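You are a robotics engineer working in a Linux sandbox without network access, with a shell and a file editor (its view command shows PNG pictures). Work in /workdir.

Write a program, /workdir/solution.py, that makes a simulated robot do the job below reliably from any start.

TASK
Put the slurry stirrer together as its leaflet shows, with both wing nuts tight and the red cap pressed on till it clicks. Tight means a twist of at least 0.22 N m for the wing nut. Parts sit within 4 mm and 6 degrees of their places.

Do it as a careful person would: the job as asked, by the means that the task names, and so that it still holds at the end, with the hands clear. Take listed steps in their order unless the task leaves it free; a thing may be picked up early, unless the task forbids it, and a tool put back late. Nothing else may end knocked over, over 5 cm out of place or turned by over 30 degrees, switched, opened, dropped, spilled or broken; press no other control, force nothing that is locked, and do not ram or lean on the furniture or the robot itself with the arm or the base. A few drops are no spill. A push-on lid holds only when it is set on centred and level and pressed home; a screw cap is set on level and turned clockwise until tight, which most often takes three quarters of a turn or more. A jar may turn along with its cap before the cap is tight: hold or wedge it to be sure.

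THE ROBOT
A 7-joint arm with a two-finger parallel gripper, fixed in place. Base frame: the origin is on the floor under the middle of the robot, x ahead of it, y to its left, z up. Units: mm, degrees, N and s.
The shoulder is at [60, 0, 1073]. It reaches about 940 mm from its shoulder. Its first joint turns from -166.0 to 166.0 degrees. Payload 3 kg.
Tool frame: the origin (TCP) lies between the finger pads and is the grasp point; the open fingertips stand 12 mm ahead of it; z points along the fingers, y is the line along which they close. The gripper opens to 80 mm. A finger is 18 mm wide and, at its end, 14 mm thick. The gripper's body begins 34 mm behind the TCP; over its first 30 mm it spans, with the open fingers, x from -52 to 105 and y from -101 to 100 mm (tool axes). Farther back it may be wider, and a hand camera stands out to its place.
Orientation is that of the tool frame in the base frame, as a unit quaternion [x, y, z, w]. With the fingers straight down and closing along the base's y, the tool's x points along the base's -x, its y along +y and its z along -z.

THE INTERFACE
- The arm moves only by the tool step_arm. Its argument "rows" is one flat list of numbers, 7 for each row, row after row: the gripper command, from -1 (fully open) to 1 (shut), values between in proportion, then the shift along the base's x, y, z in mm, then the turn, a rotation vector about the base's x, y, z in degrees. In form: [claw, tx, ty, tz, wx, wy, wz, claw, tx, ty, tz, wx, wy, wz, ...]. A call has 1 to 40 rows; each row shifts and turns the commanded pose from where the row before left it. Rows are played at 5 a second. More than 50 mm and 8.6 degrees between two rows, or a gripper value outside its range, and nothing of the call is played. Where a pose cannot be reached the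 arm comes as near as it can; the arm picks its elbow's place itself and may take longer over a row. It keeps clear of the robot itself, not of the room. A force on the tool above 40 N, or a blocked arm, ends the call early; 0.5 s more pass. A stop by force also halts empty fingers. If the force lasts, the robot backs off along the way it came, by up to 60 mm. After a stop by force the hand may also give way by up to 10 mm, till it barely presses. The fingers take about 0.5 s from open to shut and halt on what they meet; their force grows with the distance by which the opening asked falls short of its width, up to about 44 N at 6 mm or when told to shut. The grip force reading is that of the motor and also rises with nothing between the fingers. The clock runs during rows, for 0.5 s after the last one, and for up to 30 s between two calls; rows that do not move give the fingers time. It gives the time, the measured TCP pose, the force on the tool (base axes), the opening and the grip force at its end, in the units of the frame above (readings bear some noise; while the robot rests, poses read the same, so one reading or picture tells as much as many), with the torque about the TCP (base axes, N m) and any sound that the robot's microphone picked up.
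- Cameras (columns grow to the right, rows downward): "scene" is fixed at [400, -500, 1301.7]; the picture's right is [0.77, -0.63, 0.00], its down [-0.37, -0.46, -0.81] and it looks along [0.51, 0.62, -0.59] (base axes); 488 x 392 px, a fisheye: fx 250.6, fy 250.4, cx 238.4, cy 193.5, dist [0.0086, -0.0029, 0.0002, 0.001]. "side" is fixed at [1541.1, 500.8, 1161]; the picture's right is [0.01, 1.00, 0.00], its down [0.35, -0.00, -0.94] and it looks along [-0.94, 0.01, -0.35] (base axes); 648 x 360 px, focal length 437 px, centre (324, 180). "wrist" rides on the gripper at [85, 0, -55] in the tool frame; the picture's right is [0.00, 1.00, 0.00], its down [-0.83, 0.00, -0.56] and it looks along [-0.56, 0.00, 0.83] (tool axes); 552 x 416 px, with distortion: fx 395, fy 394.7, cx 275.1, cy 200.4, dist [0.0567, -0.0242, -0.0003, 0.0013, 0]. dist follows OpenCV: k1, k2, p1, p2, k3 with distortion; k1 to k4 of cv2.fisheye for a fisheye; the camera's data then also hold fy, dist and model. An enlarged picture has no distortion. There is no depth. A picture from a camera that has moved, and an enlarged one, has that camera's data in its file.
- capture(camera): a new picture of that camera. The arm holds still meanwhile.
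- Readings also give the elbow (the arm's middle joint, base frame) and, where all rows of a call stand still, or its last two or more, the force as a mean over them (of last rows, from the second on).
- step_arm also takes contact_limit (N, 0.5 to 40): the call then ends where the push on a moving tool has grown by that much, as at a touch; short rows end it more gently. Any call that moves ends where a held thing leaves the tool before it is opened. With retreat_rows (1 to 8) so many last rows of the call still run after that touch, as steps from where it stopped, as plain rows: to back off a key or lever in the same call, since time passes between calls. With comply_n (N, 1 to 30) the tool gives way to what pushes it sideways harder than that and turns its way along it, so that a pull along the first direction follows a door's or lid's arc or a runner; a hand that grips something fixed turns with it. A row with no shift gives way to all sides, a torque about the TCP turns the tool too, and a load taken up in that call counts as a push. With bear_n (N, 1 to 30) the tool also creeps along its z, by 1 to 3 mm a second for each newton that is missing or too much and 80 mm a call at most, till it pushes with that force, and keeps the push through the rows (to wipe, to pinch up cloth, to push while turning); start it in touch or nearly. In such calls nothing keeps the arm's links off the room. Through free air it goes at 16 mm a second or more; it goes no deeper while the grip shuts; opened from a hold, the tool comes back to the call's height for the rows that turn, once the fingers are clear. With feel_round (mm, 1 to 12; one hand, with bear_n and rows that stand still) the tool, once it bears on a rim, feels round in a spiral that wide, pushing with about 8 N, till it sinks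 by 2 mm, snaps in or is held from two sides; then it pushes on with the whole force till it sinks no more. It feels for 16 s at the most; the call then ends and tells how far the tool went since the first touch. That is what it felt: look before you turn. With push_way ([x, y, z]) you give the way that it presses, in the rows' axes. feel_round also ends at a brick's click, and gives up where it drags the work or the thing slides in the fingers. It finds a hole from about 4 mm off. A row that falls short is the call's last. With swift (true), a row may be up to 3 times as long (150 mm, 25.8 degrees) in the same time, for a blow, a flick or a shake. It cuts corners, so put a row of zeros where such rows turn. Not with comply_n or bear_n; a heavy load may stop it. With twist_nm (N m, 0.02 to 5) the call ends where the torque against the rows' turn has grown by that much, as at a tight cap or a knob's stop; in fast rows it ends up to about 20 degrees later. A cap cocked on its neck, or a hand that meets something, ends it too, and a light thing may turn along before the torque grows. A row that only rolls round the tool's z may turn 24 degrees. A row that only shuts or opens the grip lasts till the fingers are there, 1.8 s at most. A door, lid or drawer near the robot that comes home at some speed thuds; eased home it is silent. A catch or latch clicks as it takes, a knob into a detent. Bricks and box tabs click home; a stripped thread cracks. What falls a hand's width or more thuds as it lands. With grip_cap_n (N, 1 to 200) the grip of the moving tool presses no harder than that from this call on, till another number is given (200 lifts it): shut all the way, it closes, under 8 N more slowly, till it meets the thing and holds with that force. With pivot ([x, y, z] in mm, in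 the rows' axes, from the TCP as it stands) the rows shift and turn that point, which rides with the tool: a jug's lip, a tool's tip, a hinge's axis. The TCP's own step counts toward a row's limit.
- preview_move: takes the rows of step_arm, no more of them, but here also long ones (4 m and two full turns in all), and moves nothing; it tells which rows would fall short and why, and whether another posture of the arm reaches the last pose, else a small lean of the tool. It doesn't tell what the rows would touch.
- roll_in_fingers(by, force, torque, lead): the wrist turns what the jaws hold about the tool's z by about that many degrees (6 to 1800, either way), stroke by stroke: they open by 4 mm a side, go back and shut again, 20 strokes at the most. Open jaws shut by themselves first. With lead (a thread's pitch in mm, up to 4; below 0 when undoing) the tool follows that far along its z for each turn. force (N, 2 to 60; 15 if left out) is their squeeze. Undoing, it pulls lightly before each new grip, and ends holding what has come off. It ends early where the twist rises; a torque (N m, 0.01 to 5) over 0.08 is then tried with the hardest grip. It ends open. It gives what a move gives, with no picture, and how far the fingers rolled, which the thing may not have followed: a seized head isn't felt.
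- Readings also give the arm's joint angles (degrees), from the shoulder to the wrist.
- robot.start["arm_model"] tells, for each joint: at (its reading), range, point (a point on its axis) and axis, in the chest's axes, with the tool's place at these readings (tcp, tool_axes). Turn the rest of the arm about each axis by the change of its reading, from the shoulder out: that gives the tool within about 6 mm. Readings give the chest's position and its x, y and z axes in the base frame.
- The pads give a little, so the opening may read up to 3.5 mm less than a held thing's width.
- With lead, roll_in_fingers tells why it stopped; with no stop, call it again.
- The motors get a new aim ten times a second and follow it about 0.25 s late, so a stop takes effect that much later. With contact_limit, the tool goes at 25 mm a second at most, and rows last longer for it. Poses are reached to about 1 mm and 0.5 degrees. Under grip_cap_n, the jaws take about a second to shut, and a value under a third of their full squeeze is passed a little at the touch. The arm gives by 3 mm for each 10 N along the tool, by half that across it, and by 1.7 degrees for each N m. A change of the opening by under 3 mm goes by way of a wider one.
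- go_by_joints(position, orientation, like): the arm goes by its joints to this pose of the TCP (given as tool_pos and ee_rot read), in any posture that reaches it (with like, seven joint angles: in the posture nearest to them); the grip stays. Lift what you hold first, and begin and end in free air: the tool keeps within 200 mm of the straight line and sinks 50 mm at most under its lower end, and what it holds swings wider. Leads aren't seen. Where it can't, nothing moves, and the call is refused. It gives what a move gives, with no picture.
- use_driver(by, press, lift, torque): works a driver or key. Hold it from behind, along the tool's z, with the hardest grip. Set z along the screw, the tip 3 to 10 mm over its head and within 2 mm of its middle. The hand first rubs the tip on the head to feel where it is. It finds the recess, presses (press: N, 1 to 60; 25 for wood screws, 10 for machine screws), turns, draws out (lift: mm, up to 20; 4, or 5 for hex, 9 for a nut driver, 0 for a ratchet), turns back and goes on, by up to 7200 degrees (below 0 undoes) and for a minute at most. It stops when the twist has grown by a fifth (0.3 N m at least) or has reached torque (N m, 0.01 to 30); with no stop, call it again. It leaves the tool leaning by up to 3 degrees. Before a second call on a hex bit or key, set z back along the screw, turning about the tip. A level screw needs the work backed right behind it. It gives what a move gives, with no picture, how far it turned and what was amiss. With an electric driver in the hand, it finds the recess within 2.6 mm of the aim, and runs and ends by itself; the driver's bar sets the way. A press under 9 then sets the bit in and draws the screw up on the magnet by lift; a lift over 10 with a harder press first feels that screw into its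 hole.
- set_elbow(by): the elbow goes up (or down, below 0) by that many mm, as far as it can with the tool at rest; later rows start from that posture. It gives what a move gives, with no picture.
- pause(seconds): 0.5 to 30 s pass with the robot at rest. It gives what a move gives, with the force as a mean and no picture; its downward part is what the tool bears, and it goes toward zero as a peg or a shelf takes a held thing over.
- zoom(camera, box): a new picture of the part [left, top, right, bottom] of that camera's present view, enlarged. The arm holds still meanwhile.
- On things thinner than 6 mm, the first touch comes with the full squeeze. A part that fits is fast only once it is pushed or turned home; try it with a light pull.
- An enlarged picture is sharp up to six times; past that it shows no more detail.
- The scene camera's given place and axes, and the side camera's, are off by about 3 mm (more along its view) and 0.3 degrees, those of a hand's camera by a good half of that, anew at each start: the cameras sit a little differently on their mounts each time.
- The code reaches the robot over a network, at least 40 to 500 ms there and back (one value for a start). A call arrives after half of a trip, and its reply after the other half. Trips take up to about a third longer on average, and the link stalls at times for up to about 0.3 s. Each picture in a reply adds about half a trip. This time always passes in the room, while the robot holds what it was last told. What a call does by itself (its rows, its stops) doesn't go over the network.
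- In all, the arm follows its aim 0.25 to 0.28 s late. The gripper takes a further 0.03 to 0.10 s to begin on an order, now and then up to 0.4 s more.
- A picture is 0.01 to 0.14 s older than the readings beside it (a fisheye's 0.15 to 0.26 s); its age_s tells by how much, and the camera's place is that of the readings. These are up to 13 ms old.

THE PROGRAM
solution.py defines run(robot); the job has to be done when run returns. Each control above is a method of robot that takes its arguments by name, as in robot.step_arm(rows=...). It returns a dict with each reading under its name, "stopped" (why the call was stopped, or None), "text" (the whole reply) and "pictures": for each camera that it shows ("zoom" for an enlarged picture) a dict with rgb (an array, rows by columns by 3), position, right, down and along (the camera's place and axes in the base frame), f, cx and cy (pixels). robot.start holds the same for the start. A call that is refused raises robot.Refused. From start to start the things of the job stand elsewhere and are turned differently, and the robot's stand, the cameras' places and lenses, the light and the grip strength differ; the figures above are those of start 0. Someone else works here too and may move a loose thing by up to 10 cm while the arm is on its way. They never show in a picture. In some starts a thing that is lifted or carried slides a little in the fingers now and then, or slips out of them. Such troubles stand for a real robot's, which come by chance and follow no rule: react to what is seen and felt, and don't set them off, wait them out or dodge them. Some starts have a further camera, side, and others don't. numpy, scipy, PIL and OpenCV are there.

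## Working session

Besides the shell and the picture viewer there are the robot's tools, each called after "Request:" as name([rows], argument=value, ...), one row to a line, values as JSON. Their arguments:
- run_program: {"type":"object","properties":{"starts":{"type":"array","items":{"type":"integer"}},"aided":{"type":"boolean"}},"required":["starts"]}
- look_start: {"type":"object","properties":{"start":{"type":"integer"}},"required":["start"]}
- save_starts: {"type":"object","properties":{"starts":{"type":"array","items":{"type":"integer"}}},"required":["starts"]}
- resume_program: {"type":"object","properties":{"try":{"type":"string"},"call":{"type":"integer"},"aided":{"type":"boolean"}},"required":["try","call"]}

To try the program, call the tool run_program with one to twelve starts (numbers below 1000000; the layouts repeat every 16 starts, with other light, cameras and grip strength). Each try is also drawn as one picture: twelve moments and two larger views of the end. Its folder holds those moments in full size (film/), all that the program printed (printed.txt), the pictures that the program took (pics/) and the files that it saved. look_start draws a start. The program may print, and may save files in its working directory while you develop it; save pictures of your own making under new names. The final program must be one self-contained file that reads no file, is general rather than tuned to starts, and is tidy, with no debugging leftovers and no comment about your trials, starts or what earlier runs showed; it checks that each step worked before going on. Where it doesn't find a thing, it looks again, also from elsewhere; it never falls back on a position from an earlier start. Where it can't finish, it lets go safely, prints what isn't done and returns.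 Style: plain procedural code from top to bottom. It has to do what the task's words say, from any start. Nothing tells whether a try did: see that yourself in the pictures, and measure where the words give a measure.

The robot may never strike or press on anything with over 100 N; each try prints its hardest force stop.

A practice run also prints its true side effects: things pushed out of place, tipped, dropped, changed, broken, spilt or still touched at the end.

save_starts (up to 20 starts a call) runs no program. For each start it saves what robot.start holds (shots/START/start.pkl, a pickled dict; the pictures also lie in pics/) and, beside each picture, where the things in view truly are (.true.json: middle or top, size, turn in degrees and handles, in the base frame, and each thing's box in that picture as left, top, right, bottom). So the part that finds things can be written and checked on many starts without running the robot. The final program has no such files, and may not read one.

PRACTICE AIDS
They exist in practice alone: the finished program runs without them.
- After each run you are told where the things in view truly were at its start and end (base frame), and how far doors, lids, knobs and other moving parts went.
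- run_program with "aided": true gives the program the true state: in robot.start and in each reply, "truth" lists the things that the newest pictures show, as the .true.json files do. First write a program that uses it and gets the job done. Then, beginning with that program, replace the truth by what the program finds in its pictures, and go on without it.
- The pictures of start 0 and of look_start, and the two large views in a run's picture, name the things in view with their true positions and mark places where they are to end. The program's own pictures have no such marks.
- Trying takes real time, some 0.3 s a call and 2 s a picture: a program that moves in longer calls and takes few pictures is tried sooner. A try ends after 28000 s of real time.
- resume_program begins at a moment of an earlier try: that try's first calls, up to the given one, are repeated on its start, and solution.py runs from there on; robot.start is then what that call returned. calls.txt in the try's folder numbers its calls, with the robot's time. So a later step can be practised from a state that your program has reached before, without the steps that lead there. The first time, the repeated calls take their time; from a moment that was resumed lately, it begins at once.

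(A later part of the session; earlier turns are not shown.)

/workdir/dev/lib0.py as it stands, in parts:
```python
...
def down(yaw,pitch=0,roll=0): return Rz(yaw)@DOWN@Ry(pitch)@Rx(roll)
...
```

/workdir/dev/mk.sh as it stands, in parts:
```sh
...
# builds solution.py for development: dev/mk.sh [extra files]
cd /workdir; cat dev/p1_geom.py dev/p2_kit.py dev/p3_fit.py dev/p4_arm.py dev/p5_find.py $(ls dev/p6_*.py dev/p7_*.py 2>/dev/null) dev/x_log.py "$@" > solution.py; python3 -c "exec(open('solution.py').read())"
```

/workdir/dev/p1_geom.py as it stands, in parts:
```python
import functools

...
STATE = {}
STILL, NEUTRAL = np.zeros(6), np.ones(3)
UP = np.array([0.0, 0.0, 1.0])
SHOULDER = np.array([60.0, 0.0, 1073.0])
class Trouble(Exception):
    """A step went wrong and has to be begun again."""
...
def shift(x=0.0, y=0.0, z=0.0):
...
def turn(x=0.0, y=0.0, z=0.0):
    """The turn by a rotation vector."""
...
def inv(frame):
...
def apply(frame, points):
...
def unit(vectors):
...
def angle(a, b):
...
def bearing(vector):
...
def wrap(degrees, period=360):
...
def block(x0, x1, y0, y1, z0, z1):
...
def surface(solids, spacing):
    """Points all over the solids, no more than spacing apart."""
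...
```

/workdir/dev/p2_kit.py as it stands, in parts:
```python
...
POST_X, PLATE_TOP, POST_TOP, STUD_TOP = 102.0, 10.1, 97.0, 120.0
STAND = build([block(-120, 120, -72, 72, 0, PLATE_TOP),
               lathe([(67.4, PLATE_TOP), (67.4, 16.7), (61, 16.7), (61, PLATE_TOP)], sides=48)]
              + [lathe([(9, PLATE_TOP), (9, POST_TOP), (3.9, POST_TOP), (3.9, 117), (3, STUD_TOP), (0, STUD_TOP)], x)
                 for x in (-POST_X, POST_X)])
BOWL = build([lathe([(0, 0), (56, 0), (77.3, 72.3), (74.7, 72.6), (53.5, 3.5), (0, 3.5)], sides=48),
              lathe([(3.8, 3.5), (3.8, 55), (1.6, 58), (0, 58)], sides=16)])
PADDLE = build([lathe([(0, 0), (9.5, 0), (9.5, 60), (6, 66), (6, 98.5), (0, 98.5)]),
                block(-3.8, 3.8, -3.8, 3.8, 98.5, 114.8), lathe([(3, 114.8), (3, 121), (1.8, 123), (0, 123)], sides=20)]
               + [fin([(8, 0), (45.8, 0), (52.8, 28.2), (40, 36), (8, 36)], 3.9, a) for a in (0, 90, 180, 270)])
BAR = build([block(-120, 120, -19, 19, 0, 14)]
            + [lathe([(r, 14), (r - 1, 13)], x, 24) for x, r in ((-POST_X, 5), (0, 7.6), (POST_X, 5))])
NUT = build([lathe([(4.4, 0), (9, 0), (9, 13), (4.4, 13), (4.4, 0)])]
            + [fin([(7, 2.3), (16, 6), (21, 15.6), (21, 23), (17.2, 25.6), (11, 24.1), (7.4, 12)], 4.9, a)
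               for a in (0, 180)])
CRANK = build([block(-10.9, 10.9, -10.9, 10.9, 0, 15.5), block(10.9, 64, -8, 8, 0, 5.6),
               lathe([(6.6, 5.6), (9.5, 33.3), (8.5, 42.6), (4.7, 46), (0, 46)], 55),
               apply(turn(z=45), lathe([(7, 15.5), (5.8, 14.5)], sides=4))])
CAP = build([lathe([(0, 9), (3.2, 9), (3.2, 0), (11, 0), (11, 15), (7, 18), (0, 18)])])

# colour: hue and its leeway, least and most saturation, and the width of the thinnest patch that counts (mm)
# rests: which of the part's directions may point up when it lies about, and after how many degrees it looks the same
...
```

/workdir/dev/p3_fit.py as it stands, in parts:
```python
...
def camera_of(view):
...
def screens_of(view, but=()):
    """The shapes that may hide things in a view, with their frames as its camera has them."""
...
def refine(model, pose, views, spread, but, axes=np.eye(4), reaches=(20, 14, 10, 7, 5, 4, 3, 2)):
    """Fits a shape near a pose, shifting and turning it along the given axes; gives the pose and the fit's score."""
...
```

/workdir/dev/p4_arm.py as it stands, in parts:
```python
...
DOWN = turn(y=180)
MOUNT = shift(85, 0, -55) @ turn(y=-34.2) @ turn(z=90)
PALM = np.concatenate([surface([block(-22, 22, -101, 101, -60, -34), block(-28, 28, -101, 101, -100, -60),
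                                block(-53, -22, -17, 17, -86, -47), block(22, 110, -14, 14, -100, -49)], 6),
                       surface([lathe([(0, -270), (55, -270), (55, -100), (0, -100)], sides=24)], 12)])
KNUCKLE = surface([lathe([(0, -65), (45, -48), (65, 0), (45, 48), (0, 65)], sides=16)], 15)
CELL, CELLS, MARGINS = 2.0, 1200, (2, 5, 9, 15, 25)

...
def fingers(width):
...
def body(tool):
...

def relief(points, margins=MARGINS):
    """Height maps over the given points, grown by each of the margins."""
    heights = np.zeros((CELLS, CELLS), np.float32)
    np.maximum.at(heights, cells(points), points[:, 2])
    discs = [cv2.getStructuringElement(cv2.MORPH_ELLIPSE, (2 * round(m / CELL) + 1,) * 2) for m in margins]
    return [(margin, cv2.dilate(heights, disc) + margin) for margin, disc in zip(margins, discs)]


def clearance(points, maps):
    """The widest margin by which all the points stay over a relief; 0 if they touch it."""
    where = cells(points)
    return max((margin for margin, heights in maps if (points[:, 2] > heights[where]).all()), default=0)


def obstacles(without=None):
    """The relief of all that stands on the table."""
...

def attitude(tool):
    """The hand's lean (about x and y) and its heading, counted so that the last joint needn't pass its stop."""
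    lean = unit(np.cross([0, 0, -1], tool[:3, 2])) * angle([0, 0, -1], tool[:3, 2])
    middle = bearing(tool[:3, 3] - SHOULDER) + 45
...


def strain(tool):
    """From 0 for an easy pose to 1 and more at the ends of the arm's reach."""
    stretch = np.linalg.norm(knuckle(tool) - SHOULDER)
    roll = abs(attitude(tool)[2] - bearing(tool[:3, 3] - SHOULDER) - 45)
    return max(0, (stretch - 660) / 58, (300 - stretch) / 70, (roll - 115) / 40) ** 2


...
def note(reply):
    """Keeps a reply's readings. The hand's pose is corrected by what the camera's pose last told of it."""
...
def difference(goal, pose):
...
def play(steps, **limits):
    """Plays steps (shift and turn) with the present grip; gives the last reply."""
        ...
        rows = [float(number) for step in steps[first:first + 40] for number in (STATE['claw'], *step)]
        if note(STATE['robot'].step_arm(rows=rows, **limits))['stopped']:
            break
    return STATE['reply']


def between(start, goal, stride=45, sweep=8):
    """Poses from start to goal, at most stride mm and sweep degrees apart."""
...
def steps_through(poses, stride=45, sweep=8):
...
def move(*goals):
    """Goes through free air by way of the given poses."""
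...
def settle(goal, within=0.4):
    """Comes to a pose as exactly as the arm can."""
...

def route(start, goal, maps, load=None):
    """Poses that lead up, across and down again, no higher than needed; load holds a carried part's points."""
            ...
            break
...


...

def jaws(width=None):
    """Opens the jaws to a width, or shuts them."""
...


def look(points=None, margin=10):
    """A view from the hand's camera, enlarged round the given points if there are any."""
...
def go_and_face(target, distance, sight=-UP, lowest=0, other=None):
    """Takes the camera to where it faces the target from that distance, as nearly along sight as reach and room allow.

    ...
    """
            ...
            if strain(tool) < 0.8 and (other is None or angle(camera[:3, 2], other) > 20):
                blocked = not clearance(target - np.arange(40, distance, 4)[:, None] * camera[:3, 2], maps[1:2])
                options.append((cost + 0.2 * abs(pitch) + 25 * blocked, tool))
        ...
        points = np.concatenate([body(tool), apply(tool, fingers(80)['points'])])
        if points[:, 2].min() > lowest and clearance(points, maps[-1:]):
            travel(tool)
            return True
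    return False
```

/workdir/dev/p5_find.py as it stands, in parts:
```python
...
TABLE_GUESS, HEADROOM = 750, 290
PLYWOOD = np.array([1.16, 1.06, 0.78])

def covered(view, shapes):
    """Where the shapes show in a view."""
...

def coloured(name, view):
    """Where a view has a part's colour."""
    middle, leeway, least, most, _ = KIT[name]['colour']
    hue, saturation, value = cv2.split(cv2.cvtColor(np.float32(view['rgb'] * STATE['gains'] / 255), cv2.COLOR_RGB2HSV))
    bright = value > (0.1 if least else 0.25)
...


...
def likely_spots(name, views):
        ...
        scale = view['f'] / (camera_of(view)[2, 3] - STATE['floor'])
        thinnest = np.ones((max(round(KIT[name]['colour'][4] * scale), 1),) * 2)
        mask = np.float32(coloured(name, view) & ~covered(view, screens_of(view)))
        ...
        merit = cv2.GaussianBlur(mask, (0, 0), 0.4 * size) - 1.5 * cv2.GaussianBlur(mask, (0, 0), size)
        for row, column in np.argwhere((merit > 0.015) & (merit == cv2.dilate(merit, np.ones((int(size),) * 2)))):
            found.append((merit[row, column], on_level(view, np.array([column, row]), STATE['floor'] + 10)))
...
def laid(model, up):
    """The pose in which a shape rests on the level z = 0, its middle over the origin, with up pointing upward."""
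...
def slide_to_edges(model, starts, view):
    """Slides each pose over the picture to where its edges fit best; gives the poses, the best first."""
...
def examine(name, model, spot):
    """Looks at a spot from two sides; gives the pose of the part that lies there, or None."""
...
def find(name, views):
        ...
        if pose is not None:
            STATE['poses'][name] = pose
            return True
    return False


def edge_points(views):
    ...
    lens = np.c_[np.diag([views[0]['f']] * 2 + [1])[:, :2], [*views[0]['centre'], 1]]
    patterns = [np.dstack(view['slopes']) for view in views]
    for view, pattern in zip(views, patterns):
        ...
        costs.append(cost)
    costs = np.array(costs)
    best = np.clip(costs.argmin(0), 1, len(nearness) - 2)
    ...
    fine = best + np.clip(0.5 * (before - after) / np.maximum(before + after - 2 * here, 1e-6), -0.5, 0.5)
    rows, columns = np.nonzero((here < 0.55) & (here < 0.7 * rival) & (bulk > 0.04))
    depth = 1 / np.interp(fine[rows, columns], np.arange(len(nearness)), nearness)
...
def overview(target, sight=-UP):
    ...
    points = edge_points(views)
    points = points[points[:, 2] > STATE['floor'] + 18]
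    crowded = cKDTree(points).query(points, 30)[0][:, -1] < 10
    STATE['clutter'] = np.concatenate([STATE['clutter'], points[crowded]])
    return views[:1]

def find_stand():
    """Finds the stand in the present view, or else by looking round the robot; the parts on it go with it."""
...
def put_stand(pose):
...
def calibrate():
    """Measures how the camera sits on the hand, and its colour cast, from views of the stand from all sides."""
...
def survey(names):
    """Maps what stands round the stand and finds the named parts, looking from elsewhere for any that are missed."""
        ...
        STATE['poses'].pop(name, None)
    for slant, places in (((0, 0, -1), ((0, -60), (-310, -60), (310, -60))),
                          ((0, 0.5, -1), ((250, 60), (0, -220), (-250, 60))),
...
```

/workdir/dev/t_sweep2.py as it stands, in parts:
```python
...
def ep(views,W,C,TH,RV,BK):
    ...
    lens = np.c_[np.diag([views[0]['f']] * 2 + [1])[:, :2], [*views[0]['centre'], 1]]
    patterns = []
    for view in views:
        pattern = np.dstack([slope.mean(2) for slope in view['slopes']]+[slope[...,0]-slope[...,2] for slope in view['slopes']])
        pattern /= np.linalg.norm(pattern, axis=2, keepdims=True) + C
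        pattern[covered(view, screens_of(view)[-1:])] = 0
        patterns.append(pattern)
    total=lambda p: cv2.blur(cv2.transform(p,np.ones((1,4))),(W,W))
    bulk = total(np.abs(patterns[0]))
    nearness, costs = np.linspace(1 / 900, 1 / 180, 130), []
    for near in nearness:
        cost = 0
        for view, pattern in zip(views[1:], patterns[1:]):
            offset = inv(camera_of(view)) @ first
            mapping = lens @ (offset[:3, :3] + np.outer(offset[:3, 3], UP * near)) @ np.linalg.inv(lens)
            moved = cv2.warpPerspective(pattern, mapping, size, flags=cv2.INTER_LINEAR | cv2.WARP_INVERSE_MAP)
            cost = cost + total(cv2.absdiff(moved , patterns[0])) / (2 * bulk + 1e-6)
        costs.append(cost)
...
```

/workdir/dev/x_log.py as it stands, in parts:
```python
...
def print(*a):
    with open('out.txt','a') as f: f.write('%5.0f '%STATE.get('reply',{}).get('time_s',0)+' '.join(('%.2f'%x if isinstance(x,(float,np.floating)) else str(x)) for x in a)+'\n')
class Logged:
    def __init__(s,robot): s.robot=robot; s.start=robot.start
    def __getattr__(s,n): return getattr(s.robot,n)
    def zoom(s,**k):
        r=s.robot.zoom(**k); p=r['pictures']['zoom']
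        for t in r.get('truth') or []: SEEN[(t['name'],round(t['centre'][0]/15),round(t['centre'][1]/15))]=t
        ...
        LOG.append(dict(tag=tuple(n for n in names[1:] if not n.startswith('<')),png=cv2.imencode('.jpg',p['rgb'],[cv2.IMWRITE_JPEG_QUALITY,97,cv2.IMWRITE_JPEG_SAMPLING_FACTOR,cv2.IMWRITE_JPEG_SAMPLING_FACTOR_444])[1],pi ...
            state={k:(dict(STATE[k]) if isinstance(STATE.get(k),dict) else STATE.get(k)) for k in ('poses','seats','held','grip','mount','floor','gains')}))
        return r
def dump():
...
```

View /workdir/v/stereo.png

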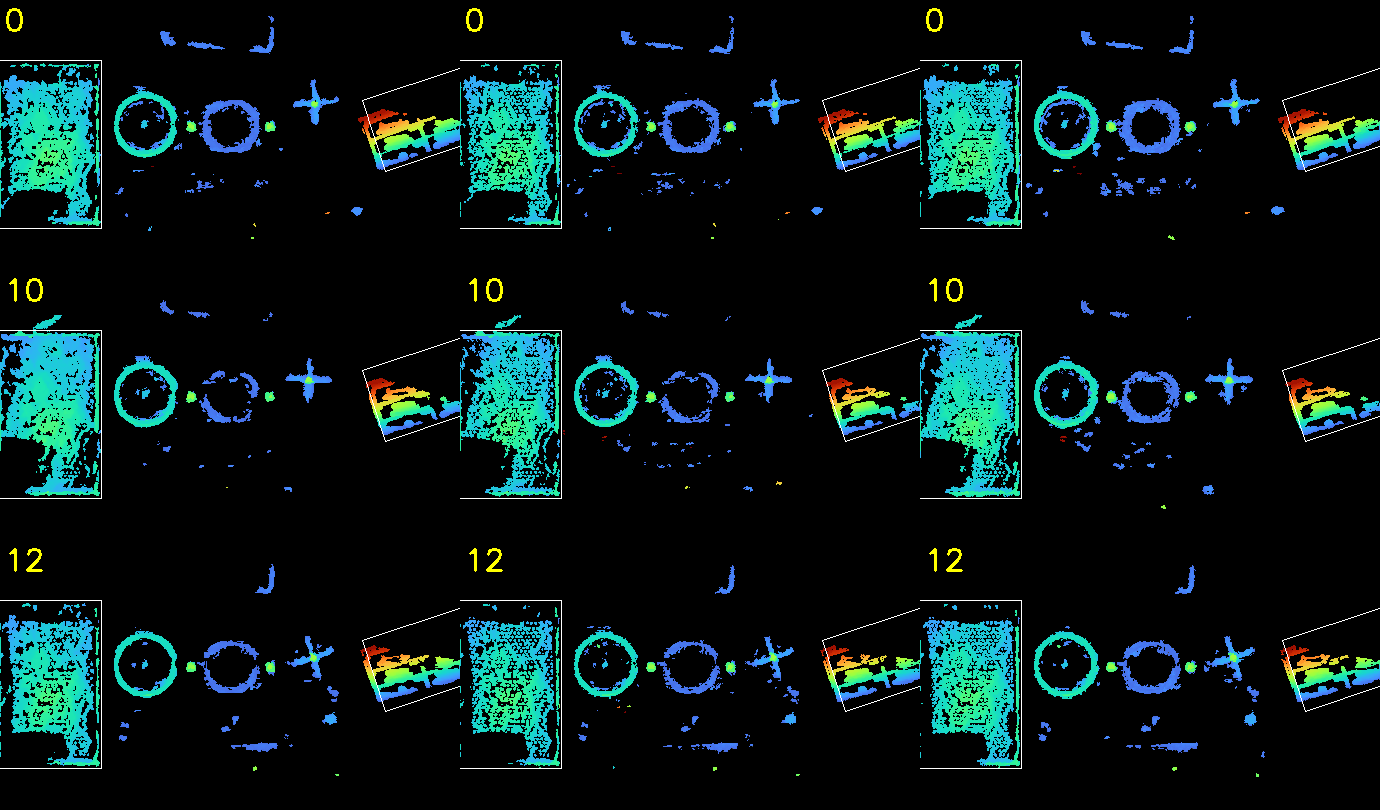

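```bash
cd /workdir && python3 - <<'E'
s=open('dev/p5_find.py').read()
a=s.index("    patterns = [np.dstack(view['slopes'])"); b=s.index("    costs = np.array(costs)")
s=s[:a]+'''    patterns = []
    for view in views:
        pattern = np.dstack([layer for slope in view['slopes'] for layer in (slope.mean(2), slope[..., 0] - slope[..., 2])])
        pattern[covered(view, screens_of(view)[-1:])] = 0
        patterns.append(pattern / (np.linalg.norm(pattern, axis=2, keepdims=True) + 0.03))
    bulk = cv2.blur(np.abs(patterns[0]).sum(2), (7, 7)) + 1e-6
    nearness, costs = np.linspace(1 / 900, 1 / 180, 130), []
    for near in nearness:
        misfit = 0
        for view, pattern in zip(views[1:], patterns[1:]):
            offset = inv(camera_of(view)) @ first
            mapping = lens @ (offset[:3, :3] + np.outer(offset[:3, 3], UP * near)) @ np.linalg.inv(lens)
            moved = cv2.warpPerspective(pattern, mapping, size, flags=cv2.INTER_LINEAR | cv2.WARP_INVERSE_MAP)
            misfit = misfit + cv2.absdiff(moved, patterns[0])
        costs.append(cv2.blur(cv2.transform(misfit, np.ones((1, 4))), (7, 7)) / (2 * bulk))
'''+s[b:]
s=s.replace("(here < 0.55) & (here < 0.7 * rival) & (bulk > 0.04)","(here < 0.7) & (here < 0.8 * rival) & (bulk > 0.3)")
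s=s.replace("""    points = points[points[:, 2] > STATE['floor'] + 18]
    crowded = cKDTree(points).query(points, 30)[0][:, -1] < 10
    STATE['clutter'] = np.concatenate([STATE['clutter'], points[crowded]])
    return views[:1]""","""    points = np.unique(np.round(points[points[:, 2] > STATE['floor'] + 18] / 3), axis=0) * 3
    gaps = cKDTree(points).query(points, [6, 90])[0]
    STATE['clutter'] = np.concatenate([STATE['clutter'], points[(gaps < [7, 35]).all(1)]])
    return views""")
s=s.replace("""def coloured(name, view):
    \"\"\"Where a view has a part's colour.\"\"\"
    middle, leeway, least, most, _ = KIT[name]['colour']
""","""def coloured(view, middle, leeway, least, most):
    \"\"\"Where a view has a hue near the given one, and a saturation from least to most.\"\"\"
""")
s=s.replace("thinnest = np.ones((max(round(KIT[name]['colour'][4] * scale), 1),) * 2)","thinnest = np.ones((max(round(KIT[name]['thinnest'] * scale), 1),) * 2)")
s=s.replace("coloured(name, view)","coloured(view, *KIT[name]['colour'])")
s=s.replace("""        for row, column in np.argwhere((merit > 0.015)""","""        merit *= cv2.GaussianBlur(np.float32(coloured(view, *WORKTOP)), (0, 0), 1.2 * size) ** 2
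        for row, column in np.argwhere((merit > 0.003)""")
s=s.replace("PLYWOOD = np.array([1.16, 1.06, 0.78])","PLYWOOD, WORKTOP = np.array([1.16, 1.06, 0.78]), (28, 32, 0.2, 1)")
s=s.replace("((0, -60), (-310, -60), (310, -60))","((-120, -80), (-390, -80), (130, -80), (380, -80))")
s=s.replace("""            STATE['poses'][name] = pose
            return True""","""            STATE['poses'][name] = pose
            if name in ('bowl', 'paddle', 'bar') and angle(pose[:3, 2], UP) < 4 and pose[2, 3] > STATE['floor'] - 4:
                STATE['flats'].append(pose[:3, 3])
            return True""")
open('dev/p5_find.py','w').write(s)

s=open('dev/p2_kit.py').read()
s=s[:s.index("# colour: hue")]+'''ANY = range(0, 360, 15)

# colour: hue and its leeway, least and most saturation; thinnest: the narrowest patch of it that counts
# rests: which of the part's directions may point up as it lies about, and after how many degrees it looks the same
# holds: the middle of the contact, how far ahead of the TCP that is, the hand's headings, the width there,
#        how far the jaws may be askew, and what speaks against this hold
# seat: the part it goes on, the tip that guides it (in that part's frame), how far its base ends below that tip,
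#       and its headings there
KIT = {
    'stand': dict(model=STAND, colour=(150, 30, 0.3, 1), thinnest=8, rests=[(UP, 180)]),
    'bowl': dict(model=BOWL, colour=(241, 18, 0.45, 1), thinnest=9, rests=[(UP, 1)],
                 holds=[((0, 0, 52), 0, ANY, 7.6, 0, 0)],
                 seat=('stand', (0, 0, 16.7), 4.9, ANY)),
    'paddle': dict(model=PADDLE, colour=(328, 22, 0.4, 1), thinnest=2, rests=[(UP, 90), ((1, 1, -0.52), 360)],
                   holds=[((0, 0, 91), 3, ANY, 12, 0, 0), ((0, 0, 50), 0, ANY, 19, 0, 20)],
                   seat=('bowl', (0, 0, 58), 54.5, (0, 90, 180, 270))),
    'bar': dict(model=BAR, colour=(23, 11, 0.3, 0.68), thinnest=9,
                rests=[(UP, 180), ((0, 0.35, 1), 360), ((0, 1, 0), 360)],
                holds=[((x, 0, 7), 7, (0, 180), 38, 10, abs(x) / 3) for x in (0, -25, 25)],
                seat=('stand', (0, 0, 138.5), 41.5, (0, 180))),
    'first nut': dict(model=NUT, colour=(44, 22, 0.5, 1), thinnest=2,
                      rests=[(UP, 180), ((0.3, 1, 0), 360), ((-0.3, 1, 0), 360)],
                      holds=[((0, 0, 19), 0, (90, 270), 42, 20, 0)]
                      + [((0, 0, 8), 7, (a, a + 180), 18, 0, 8 + abs(a) / 3) for a in range(-30, 31, 15)],
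                      seat=('stand', (-POST_X, 0, STUD_TOP), 2, ANY)),
    'crank': dict(model=CRANK, colour=(0, 180, 0, 0.22), thinnest=5,
                  rests=[(UP, 360), ((0, 1, 0), 360), ((0, -1, 0), 360)],
                  holds=[((0, 0, 8), 6, (0, 180), 21.8, 10, 0), ((0, 0, 12), 8, (90, 270), 21.8, 0, 15),
                         ((55, 0, 33), 3, ANY, 19, 0, 25)],
                  seat=('paddle', (0, 0, 123), 24.5, (0,))),
    'cap': dict(model=CAP, colour=(0, 8, 0.42, 1), thinnest=5, rests=[(UP, 1), (-UP, 1), ((0, 1, 0), 360)],
                holds=[((0, 0, 9), 7, ANY, 22, 10, 0)],
                seat=('paddle', (0, 0, 123), 7.5, ANY)),
}
KIT['second nut'] = dict(KIT['first nut'], seat=('stand', (POST_X, 0, STUD_TOP), 2, ANY))
ORDER = ('bowl', 'paddle', 'bar', 'first nut', 'second nut', 'crank', 'cap')
'''
open('dev/p2_kit.py','w').write(s)

s=open('dev/p4_arm.py').read()
s=s.replace("MARGINS = 2.0, 1200, (2, 5, 9, 15, 25)","MARGINS = 2.0, 1200, (2, 5, 9, 15, 25, 45)")
s=s.replace("""def relief(points, margins=MARGINS):
    \"\"\"Height maps over the given points, grown by each of the margins.\"\"\"""","""def relief(points, margins=MARGINS):
    \"\"\"Height maps over the given points, grown by each of the margins.\"\"\"""")
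s=s.replace("return [(margin, cv2.dilate(heights, disc) + margin) for margin, disc in zip(margins, discs)]","return {margin: cv2.dilate(heights, disc) + margin for margin, disc in zip(margins, discs)}")
s=s.replace("for margin, heights in maps if","for margin, heights in maps.items() if")
s=s.replace("""def attitude(tool):""","""def roll(tool):
    \"\"\"How far the last joint is from the middle of its range.\"\"\"
    return attitude(tool)[2] - bearing(tool[:3, 3] - SHOULDER) - 45


def attitude(tool):""")
s=s.replace("""    roll = abs(attitude(tool)[2] - bearing(tool[:3, 3] - SHOULDER) - 45)
    return max(0, (stretch - 660) / 58, (300 - stretch) / 70, (roll - 115) / 40) ** 2""","""    return max(0, (stretch - 660) / 58, (300 - stretch) / 70, (abs(roll(tool)) - 115) / 40) ** 2""")
s=s.replace("lean = unit(np.cross([0, 0, -1], tool[:3, 2])) * angle([0, 0, -1], tool[:3, 2])","lean = unit(np.array([tool[1, 2], -tool[0, 2], 0])) * angle(-UP, tool[:3, 2])")
s=s.replace("""        if note(STATE['robot'].step_arm(rows=rows, **limits))['stopped']:
            break
    return STATE['reply']""","""        reply = note(STATE['robot'].step_arm(rows=rows, **limits))
        if reply['stopped'] or 'heard' in reply['text']: print('   >', reply['stopped'], reply.get('heard'), reply['ft_force'])  # DEV
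        if STATE['held'] and reply['grip_width'] < 3:
            STATE['held'] = None
            raise Trouble('it slipped out of the fingers')
        if reply['stopped']:
            break
    return STATE['reply']""")
a=s.index("def route("); b=s.index("def jaws(")
s=s[:a]+'''def feel_to(goal, limit=5):
    """Goes straight to a pose, or until something is touched; gives how far over that pose the hand then is."""
    play(steps_through([STATE['tool'], goal], stride=4), contact_limit=limit)
    return STATE['tool'][2, 3] - goal[2, 3]


def travel(goal):
    """Goes up, across and down to a pose, no higher than what stands in the way calls for."""
    start, maps = STATE['tool'], obstacles()
    load = [fingers(round(STATE['reply']['grip_width']))['points']]
    if STATE['held']:
        load.append(apply(STATE['grip'], KIT[STATE['held']]['model']['points'][::3]))
    for height in max(start[2, 3], goal[2, 3]) + np.arange(0, 400, 15):
        ends = [shift(z=height - pose[2, 3]) @ pose for pose in (start, goal)]
        swept = (np.concatenate([body(pose), apply(pose, np.concatenate(load))]) for pose in between(*ends, stride=15))
        if all(points[:, 2].min() > STATE['floor'] + 15 and clearance(points, maps) >= 15 for points in swept):
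            break
    move(*ends, goal)


def in_reach(goal):
    rows = [float(number) for step in steps_through([STATE['tool'], goal], 60, 15) for number in (STATE['claw'], *step)]
    text = STATE['robot'].preview_move(rows=rows)['text']
    if 'short' in text: print('   preview', attitude(goal), text[:250])  # DEV
    return 'short' not in text


'''+s[b:]
s=s.replace("blocked = not clearance(target - np.arange(40, distance, 4)[:, None] * camera[:3, 2], maps[1:2])","blocked = clearance(target - np.arange(40, distance, 4)[:, None] * camera[:3, 2], maps) < 5")
s=s.replace("""clearance(points, maps[-1:]):
            travel(tool)
""","""clearance(points, maps) >= 25:
            travel(tool)
            if STATE['claw'] > -1 and not STATE['held']:
                jaws(80)
""")
open('dev/p4_arm.py','w').write(s)
E
cat > dev/p6_plan.py <<'E'


# ---------------------------------------------------------------- choosing holds and places

SPARE = 14


def burden(tool, width, maps):
    """What speaks against a pose of the hand with its jaws that far open: infinite if it cannot be had."""
    hand = body(tool)
    if strain(tool) > 0.97 or hand[:, 2].min() < STATE['floor'] + 3:
        return np.inf
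    room, finger_room = clearance(hand, maps), clearance(apply(tool, fingers(round(width))['points']), maps)
    if not room or not finger_room:
        return np.inf
    return 120 / room + 30 / finger_room + 30 * strain(tool)


def holds(name):
    """The ways to take a part as it lies, the best first: (cost, the part's pose in the hand, width)."""
    pose = STATE['poses'][name]
    points = apply(pose, KIT[name]['model']['points'])
    maps, own, found = obstacles(without=name), relief(points, (2,)), []
    for point, ahead, headings, width, askew, cost in KIT[name]['holds']:
        tips = fingers(round(width + SPARE))['points']
        for heading, lean in itertools.product(headings, np.arange(-180, 180, 7.5)):
            square = pose @ shift(*point) @ turn(z=heading) @ DOWN @ turn(y=lean)
            if square[2, 2] > -0.6:
                continue
            slope = np.degrees(np.arcsin(square[2, 1]))
            for ease in {0} | ({min(askew, abs(slope)) * share for share in (0.5, 1)} if abs(slope) > 6 else {0}):
                axis = square[:3, :3].T @ unit(np.cross(UP, square[:3, 1]))
                tool = square @ turn(*axis * ease * np.sign(slope)) @ shift(z=-ahead)
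                lift = max(0, points[:, 2].min() + 1.5 - apply(tool, tips)[:, 2].min())
                tool = shift(z=lift) @ tool
                if lift < 8 and clearance(apply(tool, np.concatenate([tips, PALM])), own):
                    again = sum(angle(tool[:3, 0], old[:3, 0]) + angle(tool[:3, 2], old[:3, 2]) < 25
                                for old in STATE['blocked'])
                    total = cost + burden(tool, width + SPARE, maps) + 0.3 * angle(tool[:3, 2], -UP) + 0.3 * ease
                    found.append((total + 2 * lift + 40 * again, inv(tool) @ pose, width))
    return sorted((hold for hold in found if hold[0] < np.inf), key=lambda hold: hold[0])


def seat_of(name, heading=0, base=None):
    """The pose in which a part is to be let go; base is the pose of the part that it goes on."""
    under, tip, depth, _ = KIT[name]['seat']
    base = STATE['poses'][under] if base is None else base
    return shift(*(apply(base, tip) - depth * UP)) @ turn(z=bearing(base[:3, 0]) + heading)


def best_seat(name, grip, width, maps):
    """The best heading for putting a part on with this grip, and its cost."""
    lean = angle(grip[:3, 2], -UP)
    options = [(np.inf, 0)]
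    if lean < (5 if 'nut' in name else 26):
        for heading in KIT[name]['seat'][3]:
            tool = seat_of(name, heading) @ inv(grip)
            if 'nut' not in name or 80 < roll(tool) <= 110:
                options.append((burden(tool, width + SPARE, maps) + 0.3 * lean + 0.01 * abs(roll(tool)), heading))
    return min(options)


def best_rest(name, grip, width, maps, tilt=0):
    """The best pose for setting a part down with this grip so that it ends upright, or nearer to that, and its cost."""
    model, tips = KIT[name]['model'], fingers(round(width + SPARE))['points']
    axis = unit(inv(grip)[:3, 1] * [1, 1, 0])
    best = (np.inf, None)
    for left in (0, 10, -10, 20, -20, 28, -28) + ((80, -80, 95, -95) if tilt > 125 else ()):
        pose = laid(model, turn(*axis * left)[2, :3])
        tool = pose @ inv(grip)
        if tool[2, 2] > -0.6 or apply(tool, tips)[:, 2].min() < -0.5:
            continue
        for flat, heading in itertools.product(STATE['flats'], range(0, 360, 30)):
            goal = shift(*flat) @ turn(z=heading) @ pose
            cost = 0.8 * abs(left) + 0.3 * angle(tool[:3, 2], -UP)
            room = cost < best[0] and clearance(apply(goal, model['points'][::9]), maps)
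            if room:
                cost += 200 / room + burden(goal @ inv(grip), width + SPARE, maps)
                best = min(best, (cost, goal), key=lambda option: option[0])
    return best


def choose_hold(name):
    """A hold with which the part can be put on, or else be set down somewhere better: its pose in the hand, width."""
    pose, maps, options = STATE['poses'][name], obstacles(without=name), []
    for cost, grip, width in holds(name):
        if len(options) > 8 and cost > sorted(option[0] for option in options)[8]:
            break
        onward, heading = best_seat(name, grip, width, maps)
        goal = seat_of(name, heading)
        if onward == np.inf and sum(option[0] < cost + 45 for option in options) < 4:
            onward, goal = best_rest(name, grip, width, maps, angle(pose[:3, 2], UP))
            onward += 30
        if onward < np.inf:
            options.append((cost + onward, grip, width, goal))
    for total, grip, width, goal in sorted(options, key=lambda option: option[0])[:15]:
        if in_reach(pose @ inv(grip)) and in_reach(goal @ inv(grip)):
            print(name, 'hold', width, 'cost', total, 'of', len(options), 'pick', attitude(pose @ inv(grip)), 'place', attitude(goal @ inv(grip)), 'at', apply(inv(STATE['poses']['stand']), goal[:3, 3]))  # DEV
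            return grip, width
    raise Trouble('there is no room to take hold of it')
E
cat > dev/p7_job.py <<'E'


# ---------------------------------------------------------------- taking, carrying and putting on

PITCH, TIGHT = 1.25, 0.33
SEARCH = [np.zeros(3)] + [apply(turn(z=a), [r, 0, 0]) for r in (1.6, 3.2) for a in (0, 180, 60, 240, 120, 300)]


def track(name, pose, views, spread, axes=np.eye(4), turns=()):
    """Finds a part near a pose; if it isn't right there, then also shifted in the picture and turned as listed."""
    model = KIT[name]['model']
    tries = [refine(model, pose, views, spread, [name], axes)]
    if tries[0][1] < 0.45:
        middle = shift(*apply(pose, model['points'].mean(0))) @ shift(*-axes[:3, 3]) @ axes
        starts = [pose] + [middle @ turn(*change) @ inv(middle) @ pose for change in turns]
        tries += [refine(model, start, views, spread, [name], axes)
                  for start in slide_to_edges(model, starts, views[0])[:4]]
    return max(tries, key=lambda item: item[1])


def check_grip():
    """Measures how the held part sits in the fingers; gives the view that showed it."""
    name = STATE['held']
    pose = STATE['tool'] @ STATE['grip']
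    view = look(apply(pose, KIT[name]['model']['points']), 6)
    turns = [change * size for change in np.eye(3) for size in (-20, -10, 10, 20)]
    pose, score = track(name, view['tool'] @ STATE['grip'], [view], (3, 2, 3, 5, 8, 5), view['tool'], turns)
    print(name, 'in hand', difference(inv(view['tool']) @ pose, STATE['grip']), 'score', score)  # DEV
    if score < 0.25:
        raise Trouble('it does not sit in the fingers as it should')
    STATE['grip'] = inv(view['tool']) @ pose


def take(name):
    """Picks a part up, after a last look at it from just above."""
    grip, width = choose_hold(name)
    jaws(width + SPARE)
    pose = STATE['poses'][name]
    travel(shift(z=55) @ pose @ inv(grip))
    view = look(apply(pose, KIT[name]['model']['points']))
    seen, score = track(name, pose, [view], (5, 5, 1, 2, 2, 5))
    change = difference(seen, pose)
    print(name, 'before the grasp', change, 'score', score)  # DEV
    if score < 0.3 or np.abs(change).max() > 8:
        raise Trouble('it is no longer where it was')
    STATE['poses'][name] = seen
    tool = seen @ inv(grip)
    STATE['blocked'].append(tool)
    settle(shift(z=55) @ tool, 0.8)
    if np.abs(difference(shift(z=55) @ tool, STATE['tool'])).max() > 3:
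        raise Trouble('the arm does not reach it this way')
    short = feel_to(tool)
    if STATE['reply']['stopped']:
        if short > 10:
            raise Trouble('the hand met something on its way down')
        play([[0, 0, 1, 0, 0, 0]])
    reading = jaws()
    print(name, 'grasp short', short, 'width', reading, 'of', width, 'force', STATE['reply']['gripper_force'], STATE['reply']['ft_force'])  # DEV
    if not width - 5 < reading < width + 3:
        raise Trouble('the fingers did not close on it as they should')
    STATE['blocked'].pop()
    grip = inv(STATE['tool']) @ STATE['poses'].pop(name)
    STATE.update(held=name, grip=grip)
    move(shift(z=30) @ STATE['tool'])
    check_grip()


def let_go():
    """Opens the jaws a little and lifts the hand clear."""
    name, STATE['held'] = STATE['held'], None
    if name:
        STATE['poses'][name] = STATE['tool'] @ STATE['grip']
    jaws(STATE['reply']['grip_width'] + SPARE)
    move(shift(z=60) @ STATE['tool'])


def set_down():
    """Stands the held part on a free, flat spot; gives that spot."""
    name, grip = STATE['held'], STATE['grip']
    for tilt in (0, 180):
        cost, goal = best_rest(name, grip, STATE['reply']['grip_width'], obstacles(), tilt)
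        if goal is not None:
            travel(shift(z=30) @ goal @ inv(grip))
            break
    short = feel_to(shift(z=-150) @ STATE['tool'], 4)
    print(name, 'set down; cost', cost, 'lowest', apply(STATE['tool'] @ grip, KIT[name]['model']['points'])[:, 2].min() - STATE['floor'])  # DEV
    let_go()
    return apply(STATE['poses'].pop(name), KIT[name]['model']['points']).mean(0)


def aim(name, heading):
    """Hovers over a part's seat and measures both the grip and the seat; gives the hand's pose for the seated part."""
    under, tip, depth, _ = KIT[name]['seat']
    travel(shift(z=depth + 20) @ seat_of(name, heading) @ inv(STATE['grip']))
    check_grip()
    base = STATE['poses'][under]
    if name != 'bowl':
        near = KIT[under]['model']['points'] if name in ('paddle', 'bar') else [tip, np.subtract(tip, 25 * UP)]
        seen, score = refine(KIT[under]['model'], base, [look(apply(base, near))], (2, 2, 0.3, 0.1, 0.1, 1), [under])
        print(name, 'base', under, difference(seat_of(name, heading, seen), seat_of(name, heading)), 'score', score)  # DEV
        if score < 0.22:
            raise Trouble(f'the {under} is no longer where it was')
        base = seen
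    return seat_of(name, heading, base) @ inv(STATE['grip'])


def insert(name, heading):
    """Lowers the held part on to its seat, feeling round for the way in where it catches."""
    depth = KIT[name]['seat'][2]
    for _ in range(2):
        tool = aim(name, heading)
        settle(shift(z=depth + 5) @ tool)
        for offset in SEARCH:
            goal = shift(*offset) @ tool
            if offset.any():
                move(shift(z=STATE['tool'][2, 3] + 3 - goal[2, 3]) @ goal)
            short = feel_to(shift(z=-4) @ goal) - 4
            print(name, 'insert', offset[:2], 'short', short, 'off', difference(STATE['tool'], tool)[:2], STATE['reply']['ft_force'])  # DEV
            if not STATE['reply']['stopped']:
                break
            if short < 2.5:
                return
        move(shift(z=depth + 20 + tool[2, 3] - STATE['tool'][2, 3]) @ STATE['tool'])
    raise Trouble('it does not go on')


def steady():
    """The force along z and the torque about z, as means over a moment of rest."""
    replies = [note(STATE['robot'].pause(seconds=0.5)) for _ in range(3)]
    return np.mean([[reply['ft_force'][2], reply['ft_torque'][2]] for reply in replies], axis=0)


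def screwing(degrees, rows):
    """Steps that turn clockwise about the vertical and follow the thread down."""
    return [[0, 0, -PITCH * degrees / 360 / rows, 0, 0, -degrees / rows]] * rows


def start_thread():
    """Turns the held nut half round on its stud; tells whether the thread then holds against a light pull."""
    pivot = (STATE['tool'] @ STATE['grip'] - STATE['tool'])[:3, 3]
    play([[0, 0, -1.5, 0, 0, 0]])
    play(screwing(180, 24), pivot=[float(number) for number in pivot], twist_nm=0.25)
    if STATE['reply']['stopped']:
        return False
    pull = play([[0, 0, 2, 0, 0, 0]] * 2 + [STILL] * 3)['mean force'][2]
    play([[0, 0, -2.5, 0, 0, 0]])
    print('thread pull', pull)  # DEV
    return pull < -2


def run_down(name):
    """Screws a started nut down by half turns, holding it across its wings, until it meets the bar."""
    nut = STATE['tool'] @ STATE['grip']
    STATE['held'] = None
    jaws(42 + SPARE)
    tools = [shift(*nut[:3, 3]) @ turn(z=bearing(nut[:3, 0]) + a) @ shift(z=19) @ DOWN for a in (90, 270)]
    tool = min(tools, key=lambda pose: abs(roll(pose) - 60))
    move(tool)
    settle(tool)
    for stroke in range(15):
        width = jaws()
        if not 37 < width < 45:
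            raise Trouble('the fingers lost the nut')
        stopped = play(screwing(180, 8 if stroke < 8 else 20), twist_nm=0.15)['stopped']
        print('stroke', stroke, 'w', width, difference(STATE['tool'], tool)[:3], STATE['reply']['ft_force'], STATE['reply']['ft_torque'])  # DEV
        if stopped and tighten():
            return
        jaws(42 + SPARE)
        back = roll(tool) - roll(STATE['tool'])
        if back > 90:
            play([[0, 0, 0, 0, 0, 22.5]] * 8)
    raise Trouble('the nut does not come down on the bar')


def tighten():
    """Turns a nut on by small steps, pushing down a little; tells whether it got tight."""
    play([[0, 0, -3, 0, 0, 0]])
    twist = 0
    for step in range(14):
        play(screwing(4, 1))
        force, twist = steady()
        print('   tighten', step, force, twist, STATE['reply']['grip_width'])  # DEV
        if twist >= TIGHT or (step > 4 and twist < 0.08):
            break
    play([[0, 0, 3, 0, 0, 0]])
    return twist >= TIGHT


def press_cap():
    """Presses the held cap down until it clicks."""
    pushed = 0
    while pushed < 21:
        pushed += 1.5
        reply = play([[0, 0, -1.5, 0, 0, 0], STILL, STILL])
        clicked = any(sound in reply['text'].partition('heard')[2] for sound in ('snap', 'click'))
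        if clicked or reply['stopped'] or reply['ft_force'][2] > 28:
            break
    if clicked:
        pushed += 2
        play([[0, 0, -2, 0, 0, 0], STILL])
    print('cap pressed', pushed, reply['ft_force'])  # DEV
    play([[0, 0, pushed, 0, 0, 0]])
    if not clicked:
        raise Trouble('it did not click')


# ---------------------------------------------------------------- checking, and the job as a whole


def inspect(name):
    """Looks over the stirrer from two sides, measures its parts anew, and gives the named part's pose if it is there."""
    stand, model, views, near = STATE['poses']['stand'], KIT[name]['model'], [], []
    pose = STATE['poses'].setdefault(name, seat_of(name))
    for side in (1, -1):
        other = camera_of(views[0])[:3, 2] if views else None
        if go_and_face(apply(stand, 70 * UP), 320, stand[:3, :3] @ [0.35 * side, 0.6, -1], other=other):
            views.append(look(apply(stand, STAND['points']), 20))
            near.append(look(apply(pose, model['points']), 15))
    seen, score = refine(STAND, stand, views, (5, 5, 0.1, 0.01, 0.01, 3), ['stand'])
    print('stand', difference(seen, stand), 'score', score)  # DEV
    if score < 0.3:
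        STATE['poses'].pop(name)
        find_stand()
        raise Trouble('the stand has moved')
    put_stand(seen)
    for part in STATE['seats']:
        found, score = refine(KIT[part]['model'], STATE['poses'][part], views, (2, 2, 0.5, 1, 1, 3), [part])
        print('   ', part, difference(found, STATE['poses'][part]), 'score', score)  # DEV
        if score > 0.3:
            STATE['poses'][part], STATE['seats'][part] = found, inv(seen) @ found
    pose, score = track(name, pose, near, (3, 3, 3, 4, 4, 6), turns=[a * UP for a in range(10, 360, 10)])
    print(name, 'inspected at', apply(inv(seen), pose[:3, 3]), 'tilt', angle(pose[:3, 2], UP), 'yaw', bearing((inv(seen) @ pose)[:3, 0]), 'score', score)  # DEV
    STATE['poses'].pop(name)
    return pose if score > 0.3 else None


def in_place(name, pose):
    """Whether a part sits where the leaflet has it."""
    x, height = {'bowl': (0, 11.8), 'paddle': (0, 15.5), 'bar': (0, 97), 'first nut': (-POST_X, 111),
                 'second nut': (POST_X, 111), 'crank': (0, 113.5), 'cap': (0, 129.5)}[name]
    offset = apply(inv(STATE['poses']['stand']), pose[:3, 3]) - [x, 0, height]
    return np.linalg.norm(offset) < 3.5 and angle(pose[:3, 2], UP) < 5.5


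def put_on(name):
    """One try at a step: takes the part and puts it on, unless it must first be stood up somewhere better."""
    if name not in STATE['poses']:
        survey([name])
    if name not in STATE['poses']:
        raise Trouble('it is nowhere to be seen')
    take(name)
    cost, heading = best_seat(name, STATE['grip'], STATE['reply']['grip_width'], obstacles())
    if cost == np.inf:
        pose = examine(name, KIT[name]['model'], set_down())
        if pose is not None:
            STATE['poses'][name] = pose
        return False
    insert(name, heading)
    if 'nut' in name:
        if not start_thread():
            raise Trouble('the thread did not catch')
        run_down(name)
    if name == 'cap':
        press_cap()
    let_go()
    pose = inspect(name)
    if pose is not None:
        STATE['poses'][name] = pose
    if pose is None or not in_place(name, pose):
        return False
    turned = {'bowl': 1e-6, 'paddle': 90}.get(name)
    if turned:
        yaw = bearing((inv(STATE['poses']['stand']) @ pose)[:3, 0])
        pose = STATE['poses'][name] = pose @ turn(z=wrap(yaw, turned) - yaw)
    STATE['seats'][name] = inv(STATE['poses']['stand']) @ pose
    return True


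def recover(name):
    """Frees the hand after trouble, so that the part is looked for anew."""
    if STATE['held']:
        move(shift(z=40) @ STATE['tool'])
        set_down()
    else:
        let_go()
    STATE['poses'].pop(name, None)


def assemble():
    find_stand()
    calibrate()
    survey(ORDER)
    for name in ORDER:
        STATE['blocked'] = []
        for _ in range(7):
            try:
                if put_on(name):
                    break
            except Trouble as trouble:
                print(f'The {name}: {trouble}; trying again.')
                recover(name)
        else:
            return
        print('DONE', name)  # DEV


def run(robot):
    STATE.update(robot=robot, mount=MOUNT, bias=np.zeros(6), gains=NEUTRAL, claw=-1.0, held=None, poses={}, seats={},
                 clutter=np.zeros((0, 3)), floor=TABLE_GUESS, flats=[], blocked=[])
    note(robot.start)
    assemble()
E
sed -i 's/^import functools/import functools\nimport itertools/' dev/p1_geom.py
cat > dev/x_run.py <<'E'

_run=run
def run(robot):
    try: _run(Logged(robot))
    finally:
        for t in STATE.get('reply',{}).get('truth') or []: print(t)
        dump()
E
python3 - <<'E'
s=open('/workdir/dev/x_log.py').read()
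s=s.replace("for k in ('poses','seats','held','grip','mount','floor','gains')}))","for k in ('poses','seats','held','grip','mount','floor','gains')},n=s.n))")
s=s.replace("s.start=robot.start\n","s.start=robot.start; s.n=0\n").replace("    def __getattr__(s,n): return getattr(s.robot,n)","    def __getattr__(s,n):\n        if n!='Refused': s.n+=1\n        return getattr(s.robot,n)").replace("        r=s.robot.zoom(**k);","        s.n+=1; r=s.robot.zoom(**k);")
s=s.replace("'%5.0f '%STATE.get('reply',{}).get('time_s',0)","'%4d %4.0f '%(getattr(STATE.get('robot'),'n',0),STATE.get('reply',{}).get('time_s',0))")
open('/workdir/dev/x_log.py','w').write(s)
E
dev/mk.sh dev/x_run.py; cat > dev/t_plan.py <<'E'
exec(open('/workdir/dev/off.py').read())
POSES=pickle.load(open('/workdir/data/poses.pkl','rb'))
in_reach=lambda g: True
NOM={'bowl':shift(z=11.8),'paddle':shift(z=15.5),'bar':shift(z=97),'first nut':shift(-102,0,111),'second nut':shift(102,0,111),'crank':shift(z=114),'cap':shift(z=129.5)}
_p=print
def print(*a): _p('   ',*[('%.0f'%x if isinstance(x,float) else (x.round() if isinstance(x,np.ndarray) else x)) for x in a],end='')
for n in map(int,sys.argv[1:]):
    P={}
    for k,p in POSES[n]:
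        if k=='nut': k='second nut' if 'first nut' in P else 'first nut'
        P[k]=p
    S=P['stand']; _p('==',n)
    for k,p in P.items():
        low=apply(p,KIT[k]['model']['points'])[:,2].min(); P[k]=shift(z=(759 if low>754 and angle(p[:3,2],UP)<5 else 750)-low)@p
    STATE.update(poses=P,seats={},floor=759,blocked=[],flats=[P[k][:3,3] for k in('bowl','paddle','bar') if angle(P[k][:3,2],UP)<4],clutter=np.concatenate([apply(S,surface([block(-615,-343,-255,165,0,88)],3)),apply(S@shift(571,41)@turn(z=18),surface([block(-210,210,-97,0,0,260)],5))]))
    for name in ORDER:
        t=time.time()
        try: choose_hold(name)
        except Trouble as e: _p('    ',name,'TROUBLE',e,end='')
        _p(' %.1fs'%(time.time()-t))
        P[name]=S@NOM[name]
E
python3 dev/t_plan.py 1 3 5 8 9 12 14
```

```text
== 1
    bowl hold 8 cost 12 of 53 pick [ 0. -0. 30.] place [ 0. -0. 60.] at [ 0.  0. 12.] 1.1s
    paddle hold 12 cost 8 of 78 pick [ 0. -0. 51.] place [ 0. -0. 45.] at [ 0.  0. 15.] 0.8s
     bar TROUBLE there is no room to take hold of it 0.4s
    first nut hold 42 cost 13 of 11 pick [  0.   1. 163.] place [  0.   0. 165.] at [-102.    0.  118.] 0.6s
     second nut TROUBLE there is no room to take hold of it 0.4s
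    crank hold 22 cost 30 of 85 pick [ 0.  1. 80.] place [ 0. -0. 90.] at [  0.   0. 114.] 0.7s
    cap hold 22 cost 23 of 39 pick [ 0. -0. 46.] place [ 0. -0. 60.] at [  0.   0. 131.] 1.0s
== 3
    bowl hold 8 cost 12 of 48 pick [-0.  0.  0.] place [ 0. -0. 15.] at [ 0.  0. 12.] 1.1s
    paddle hold 12 cost 7 of 75 pick [-0. -0. 53.] place [-0. -0. -0.] at [ 0.  0. 15.] 0.9s
     bar TROUBLE there is no room to take hold of it 0.5s
    first nut hold 18 cost 39 of 14 pick [-16. -10. -43.] place [  0.   0. 105.] at [-102.    0.  118.] 0.7s
    second nut hold 18 cost 77 of 5 pick [ 17. -14.  50.] place [22. -6. 75.] at [217. 104.   0.] 0.7s
    crank hold 19 cost 36 of 49 pick [  1.  -0. -12.] place [ 0. -0. 30.] at [  0.   0. 114.] 0.7s
    cap hold 22 cost 27 of 47 pick [ 10.   9. -47.] place [-11.  11.  45.] at [  0.   0. 131.] 1.2s
== 5
    bowl hold 8 cost 49 of 9 pick [15.  0. 90.] place [ 14.   4. 105.] at [ 0.  0. 12.] 0.6s
    paddle hold 12 cost 11 of 56 pick [  0.   0. 158.] place [ 0. -0. 90.] at [ 0.  0. 15.] 0.8s
     bar TROUBLE there is no room to take hold of it 0.5s
    first nut hold 42 cost 51 of 5 pick [  0.   0. 125.] place [ -0.   0. 195.] at [-102.    0.  118.] 0.8s
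    second nut hold 18 cost 83 of 9 pick [  7.  12. 132.] place [  4. -14.  15.] at [  -1. -149.    1.] 1.0s
    crank hold 22 cost 30 of 34 pick [ -1.   1. -40.] place [  0.   0. 135.] at [  0.   0. 114.] 0.7s
    cap hold 22 cost 19 of 113 pick [-0.  1.  2.] place [  0.   0. 105.] at [  0.   0. 131.] 1.9s
== 8
    bowl hold 8 cost 23 of 17 pick [ 11. -11.  45.] place [13. -8. 60.] at [ 0.  0. 12.] 0.8s
    paddle hold 12 cost 8 of 69 pick [  0.  -0. 109.] place [ 0. -0. 45.] at [ 0.  0. 15.] 0.9s
    bar hold 38 cost 103 of 1 pick [28. -9. 70.] place [ 15.  26. 150.] at [214.  49.   0.] 0.6s
    first nut hold 18 cost 79 of 4 pick [23. -1. 87.] place [  0. -23.  -0.] at [ -31. -166.    1.] 0.7s
    second nut hold 42 cost 15 of 4 pick [-0.  0. 94.] place [  0.   0. 165.] at [102.   0. 118.] 0.7s
    crank hold 19 cost 34 of 73 pick [-1. -1. 49.] place [ 0. -0. 90.] at [  0.   0. 114.] 0.8s
    cap hold 22 cost 17 of 107 pick [ 0.  0. 45.] place [ 0. -0. 75.] at [  0.   0. 131.] 1.8s
== 9
    bowl hold 8 cost 19 of 40 pick [ 8.  0. 90.] place [ 8. -0. 90.] at [ 0.  0. 12.] 1.1s
    paddle hold 12 cost 16 of 60 pick [  1.  -7. 185.] place [ -2.  -7. 165.] at [ 0.  0. 15.] 0.9s
    bar hold 38 cost 35 of 34 pick [ -1.   0. 152.] place [  0.   0. 135.] at [ 0.  0. 97.] 0.5s
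    first nut hold 42 cost 83 of 1 pick [ 27.  13. 113.] place [ -0. -30.  -0.] at [ -32. -202.    1.] 0.6s
     second nut TROUBLE there is no room to take hold of it 0.5s
    crank hold 22 cost 29 of 79 pick [  0.   1. -11.] place [  0.   0. 135.] at [  0.   0. 114.] 0.8s
    cap hold 22 cost 18 of 106 pick [-0.  0. -0.] place [ 0.  0. 90.] at [  0.   0. 131.] 1.9s
== 12
    bowl hold 8 cost 22 of 27 pick [15.  0. 90.] place [ 14.   4. 105.] at [ 0.  0. 12.] 1.0s
    paddle hold 12 cost 7 of 44 pick [  0.   0. 110.] place [ 0. -0. 90.] at [ 0.  0. 15.] 0.9s
    bar hold 38 cost 47 of 32 pick [  6.  13. 136.] place [ 18.   4. 136.] at [ 0.  0. 97.] 0.6s
    first nut hold 18 cost 37 of 7 pick [-1.  1. 13.] place [ -0.   0. 195.] at [-102.    0.  118.] 0.7s
    second nut hold 42 cost 21 of 4 pick [ -1.   1. 128.] place [  0.   0. 180.] at [102.   0. 118.] 0.6s
    crank hold 19 cost 33 of 71 pick [-1. -0. 22.] place [  0.   0. 120.] at [  0.   0. 114.] 0.7s
    cap hold 22 cost 18 of 128 pick [  0.   1. 109.] place [  0.   0. 105.] at [  0.   0. 131.] 2.1s
== 14
    bowl hold 8 cost 23 of 20 pick [  8.   2. 104.] place [ 8.  0. 90.] at [ 0.  0. 12.] 0.8s
    paddle hold 12 cost 40 of 30 pick [  2. -14. 202.] place [-22.  -6. 105.] at [ 0.  0. 15.] 1.2s
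     bar TROUBLE there is no room to take hold of it 0.5s
    first nut hold 42 cost 15 of 13 pick [-1.  0. 54.] place [ -0.   0. 195.] at [-102.    0.  118.] 0.6s
    second nut hold 42 cost 15 of 13 pick [-0.  0. 32.] place [ -0.   0. 180.] at [102.   0. 118.] 0.7s
    crank hold 19 cost 59 of 18 pick [23. -5. 76.] place [ -0.  23. 180.] at [  0.   0. 114.] 0.8s
    cap hold 22 cost 20 of 60 pick [-5.  0. 61.] place [ -5.  -5. 135.] at [  0.   0. 131.] 1.3s
```

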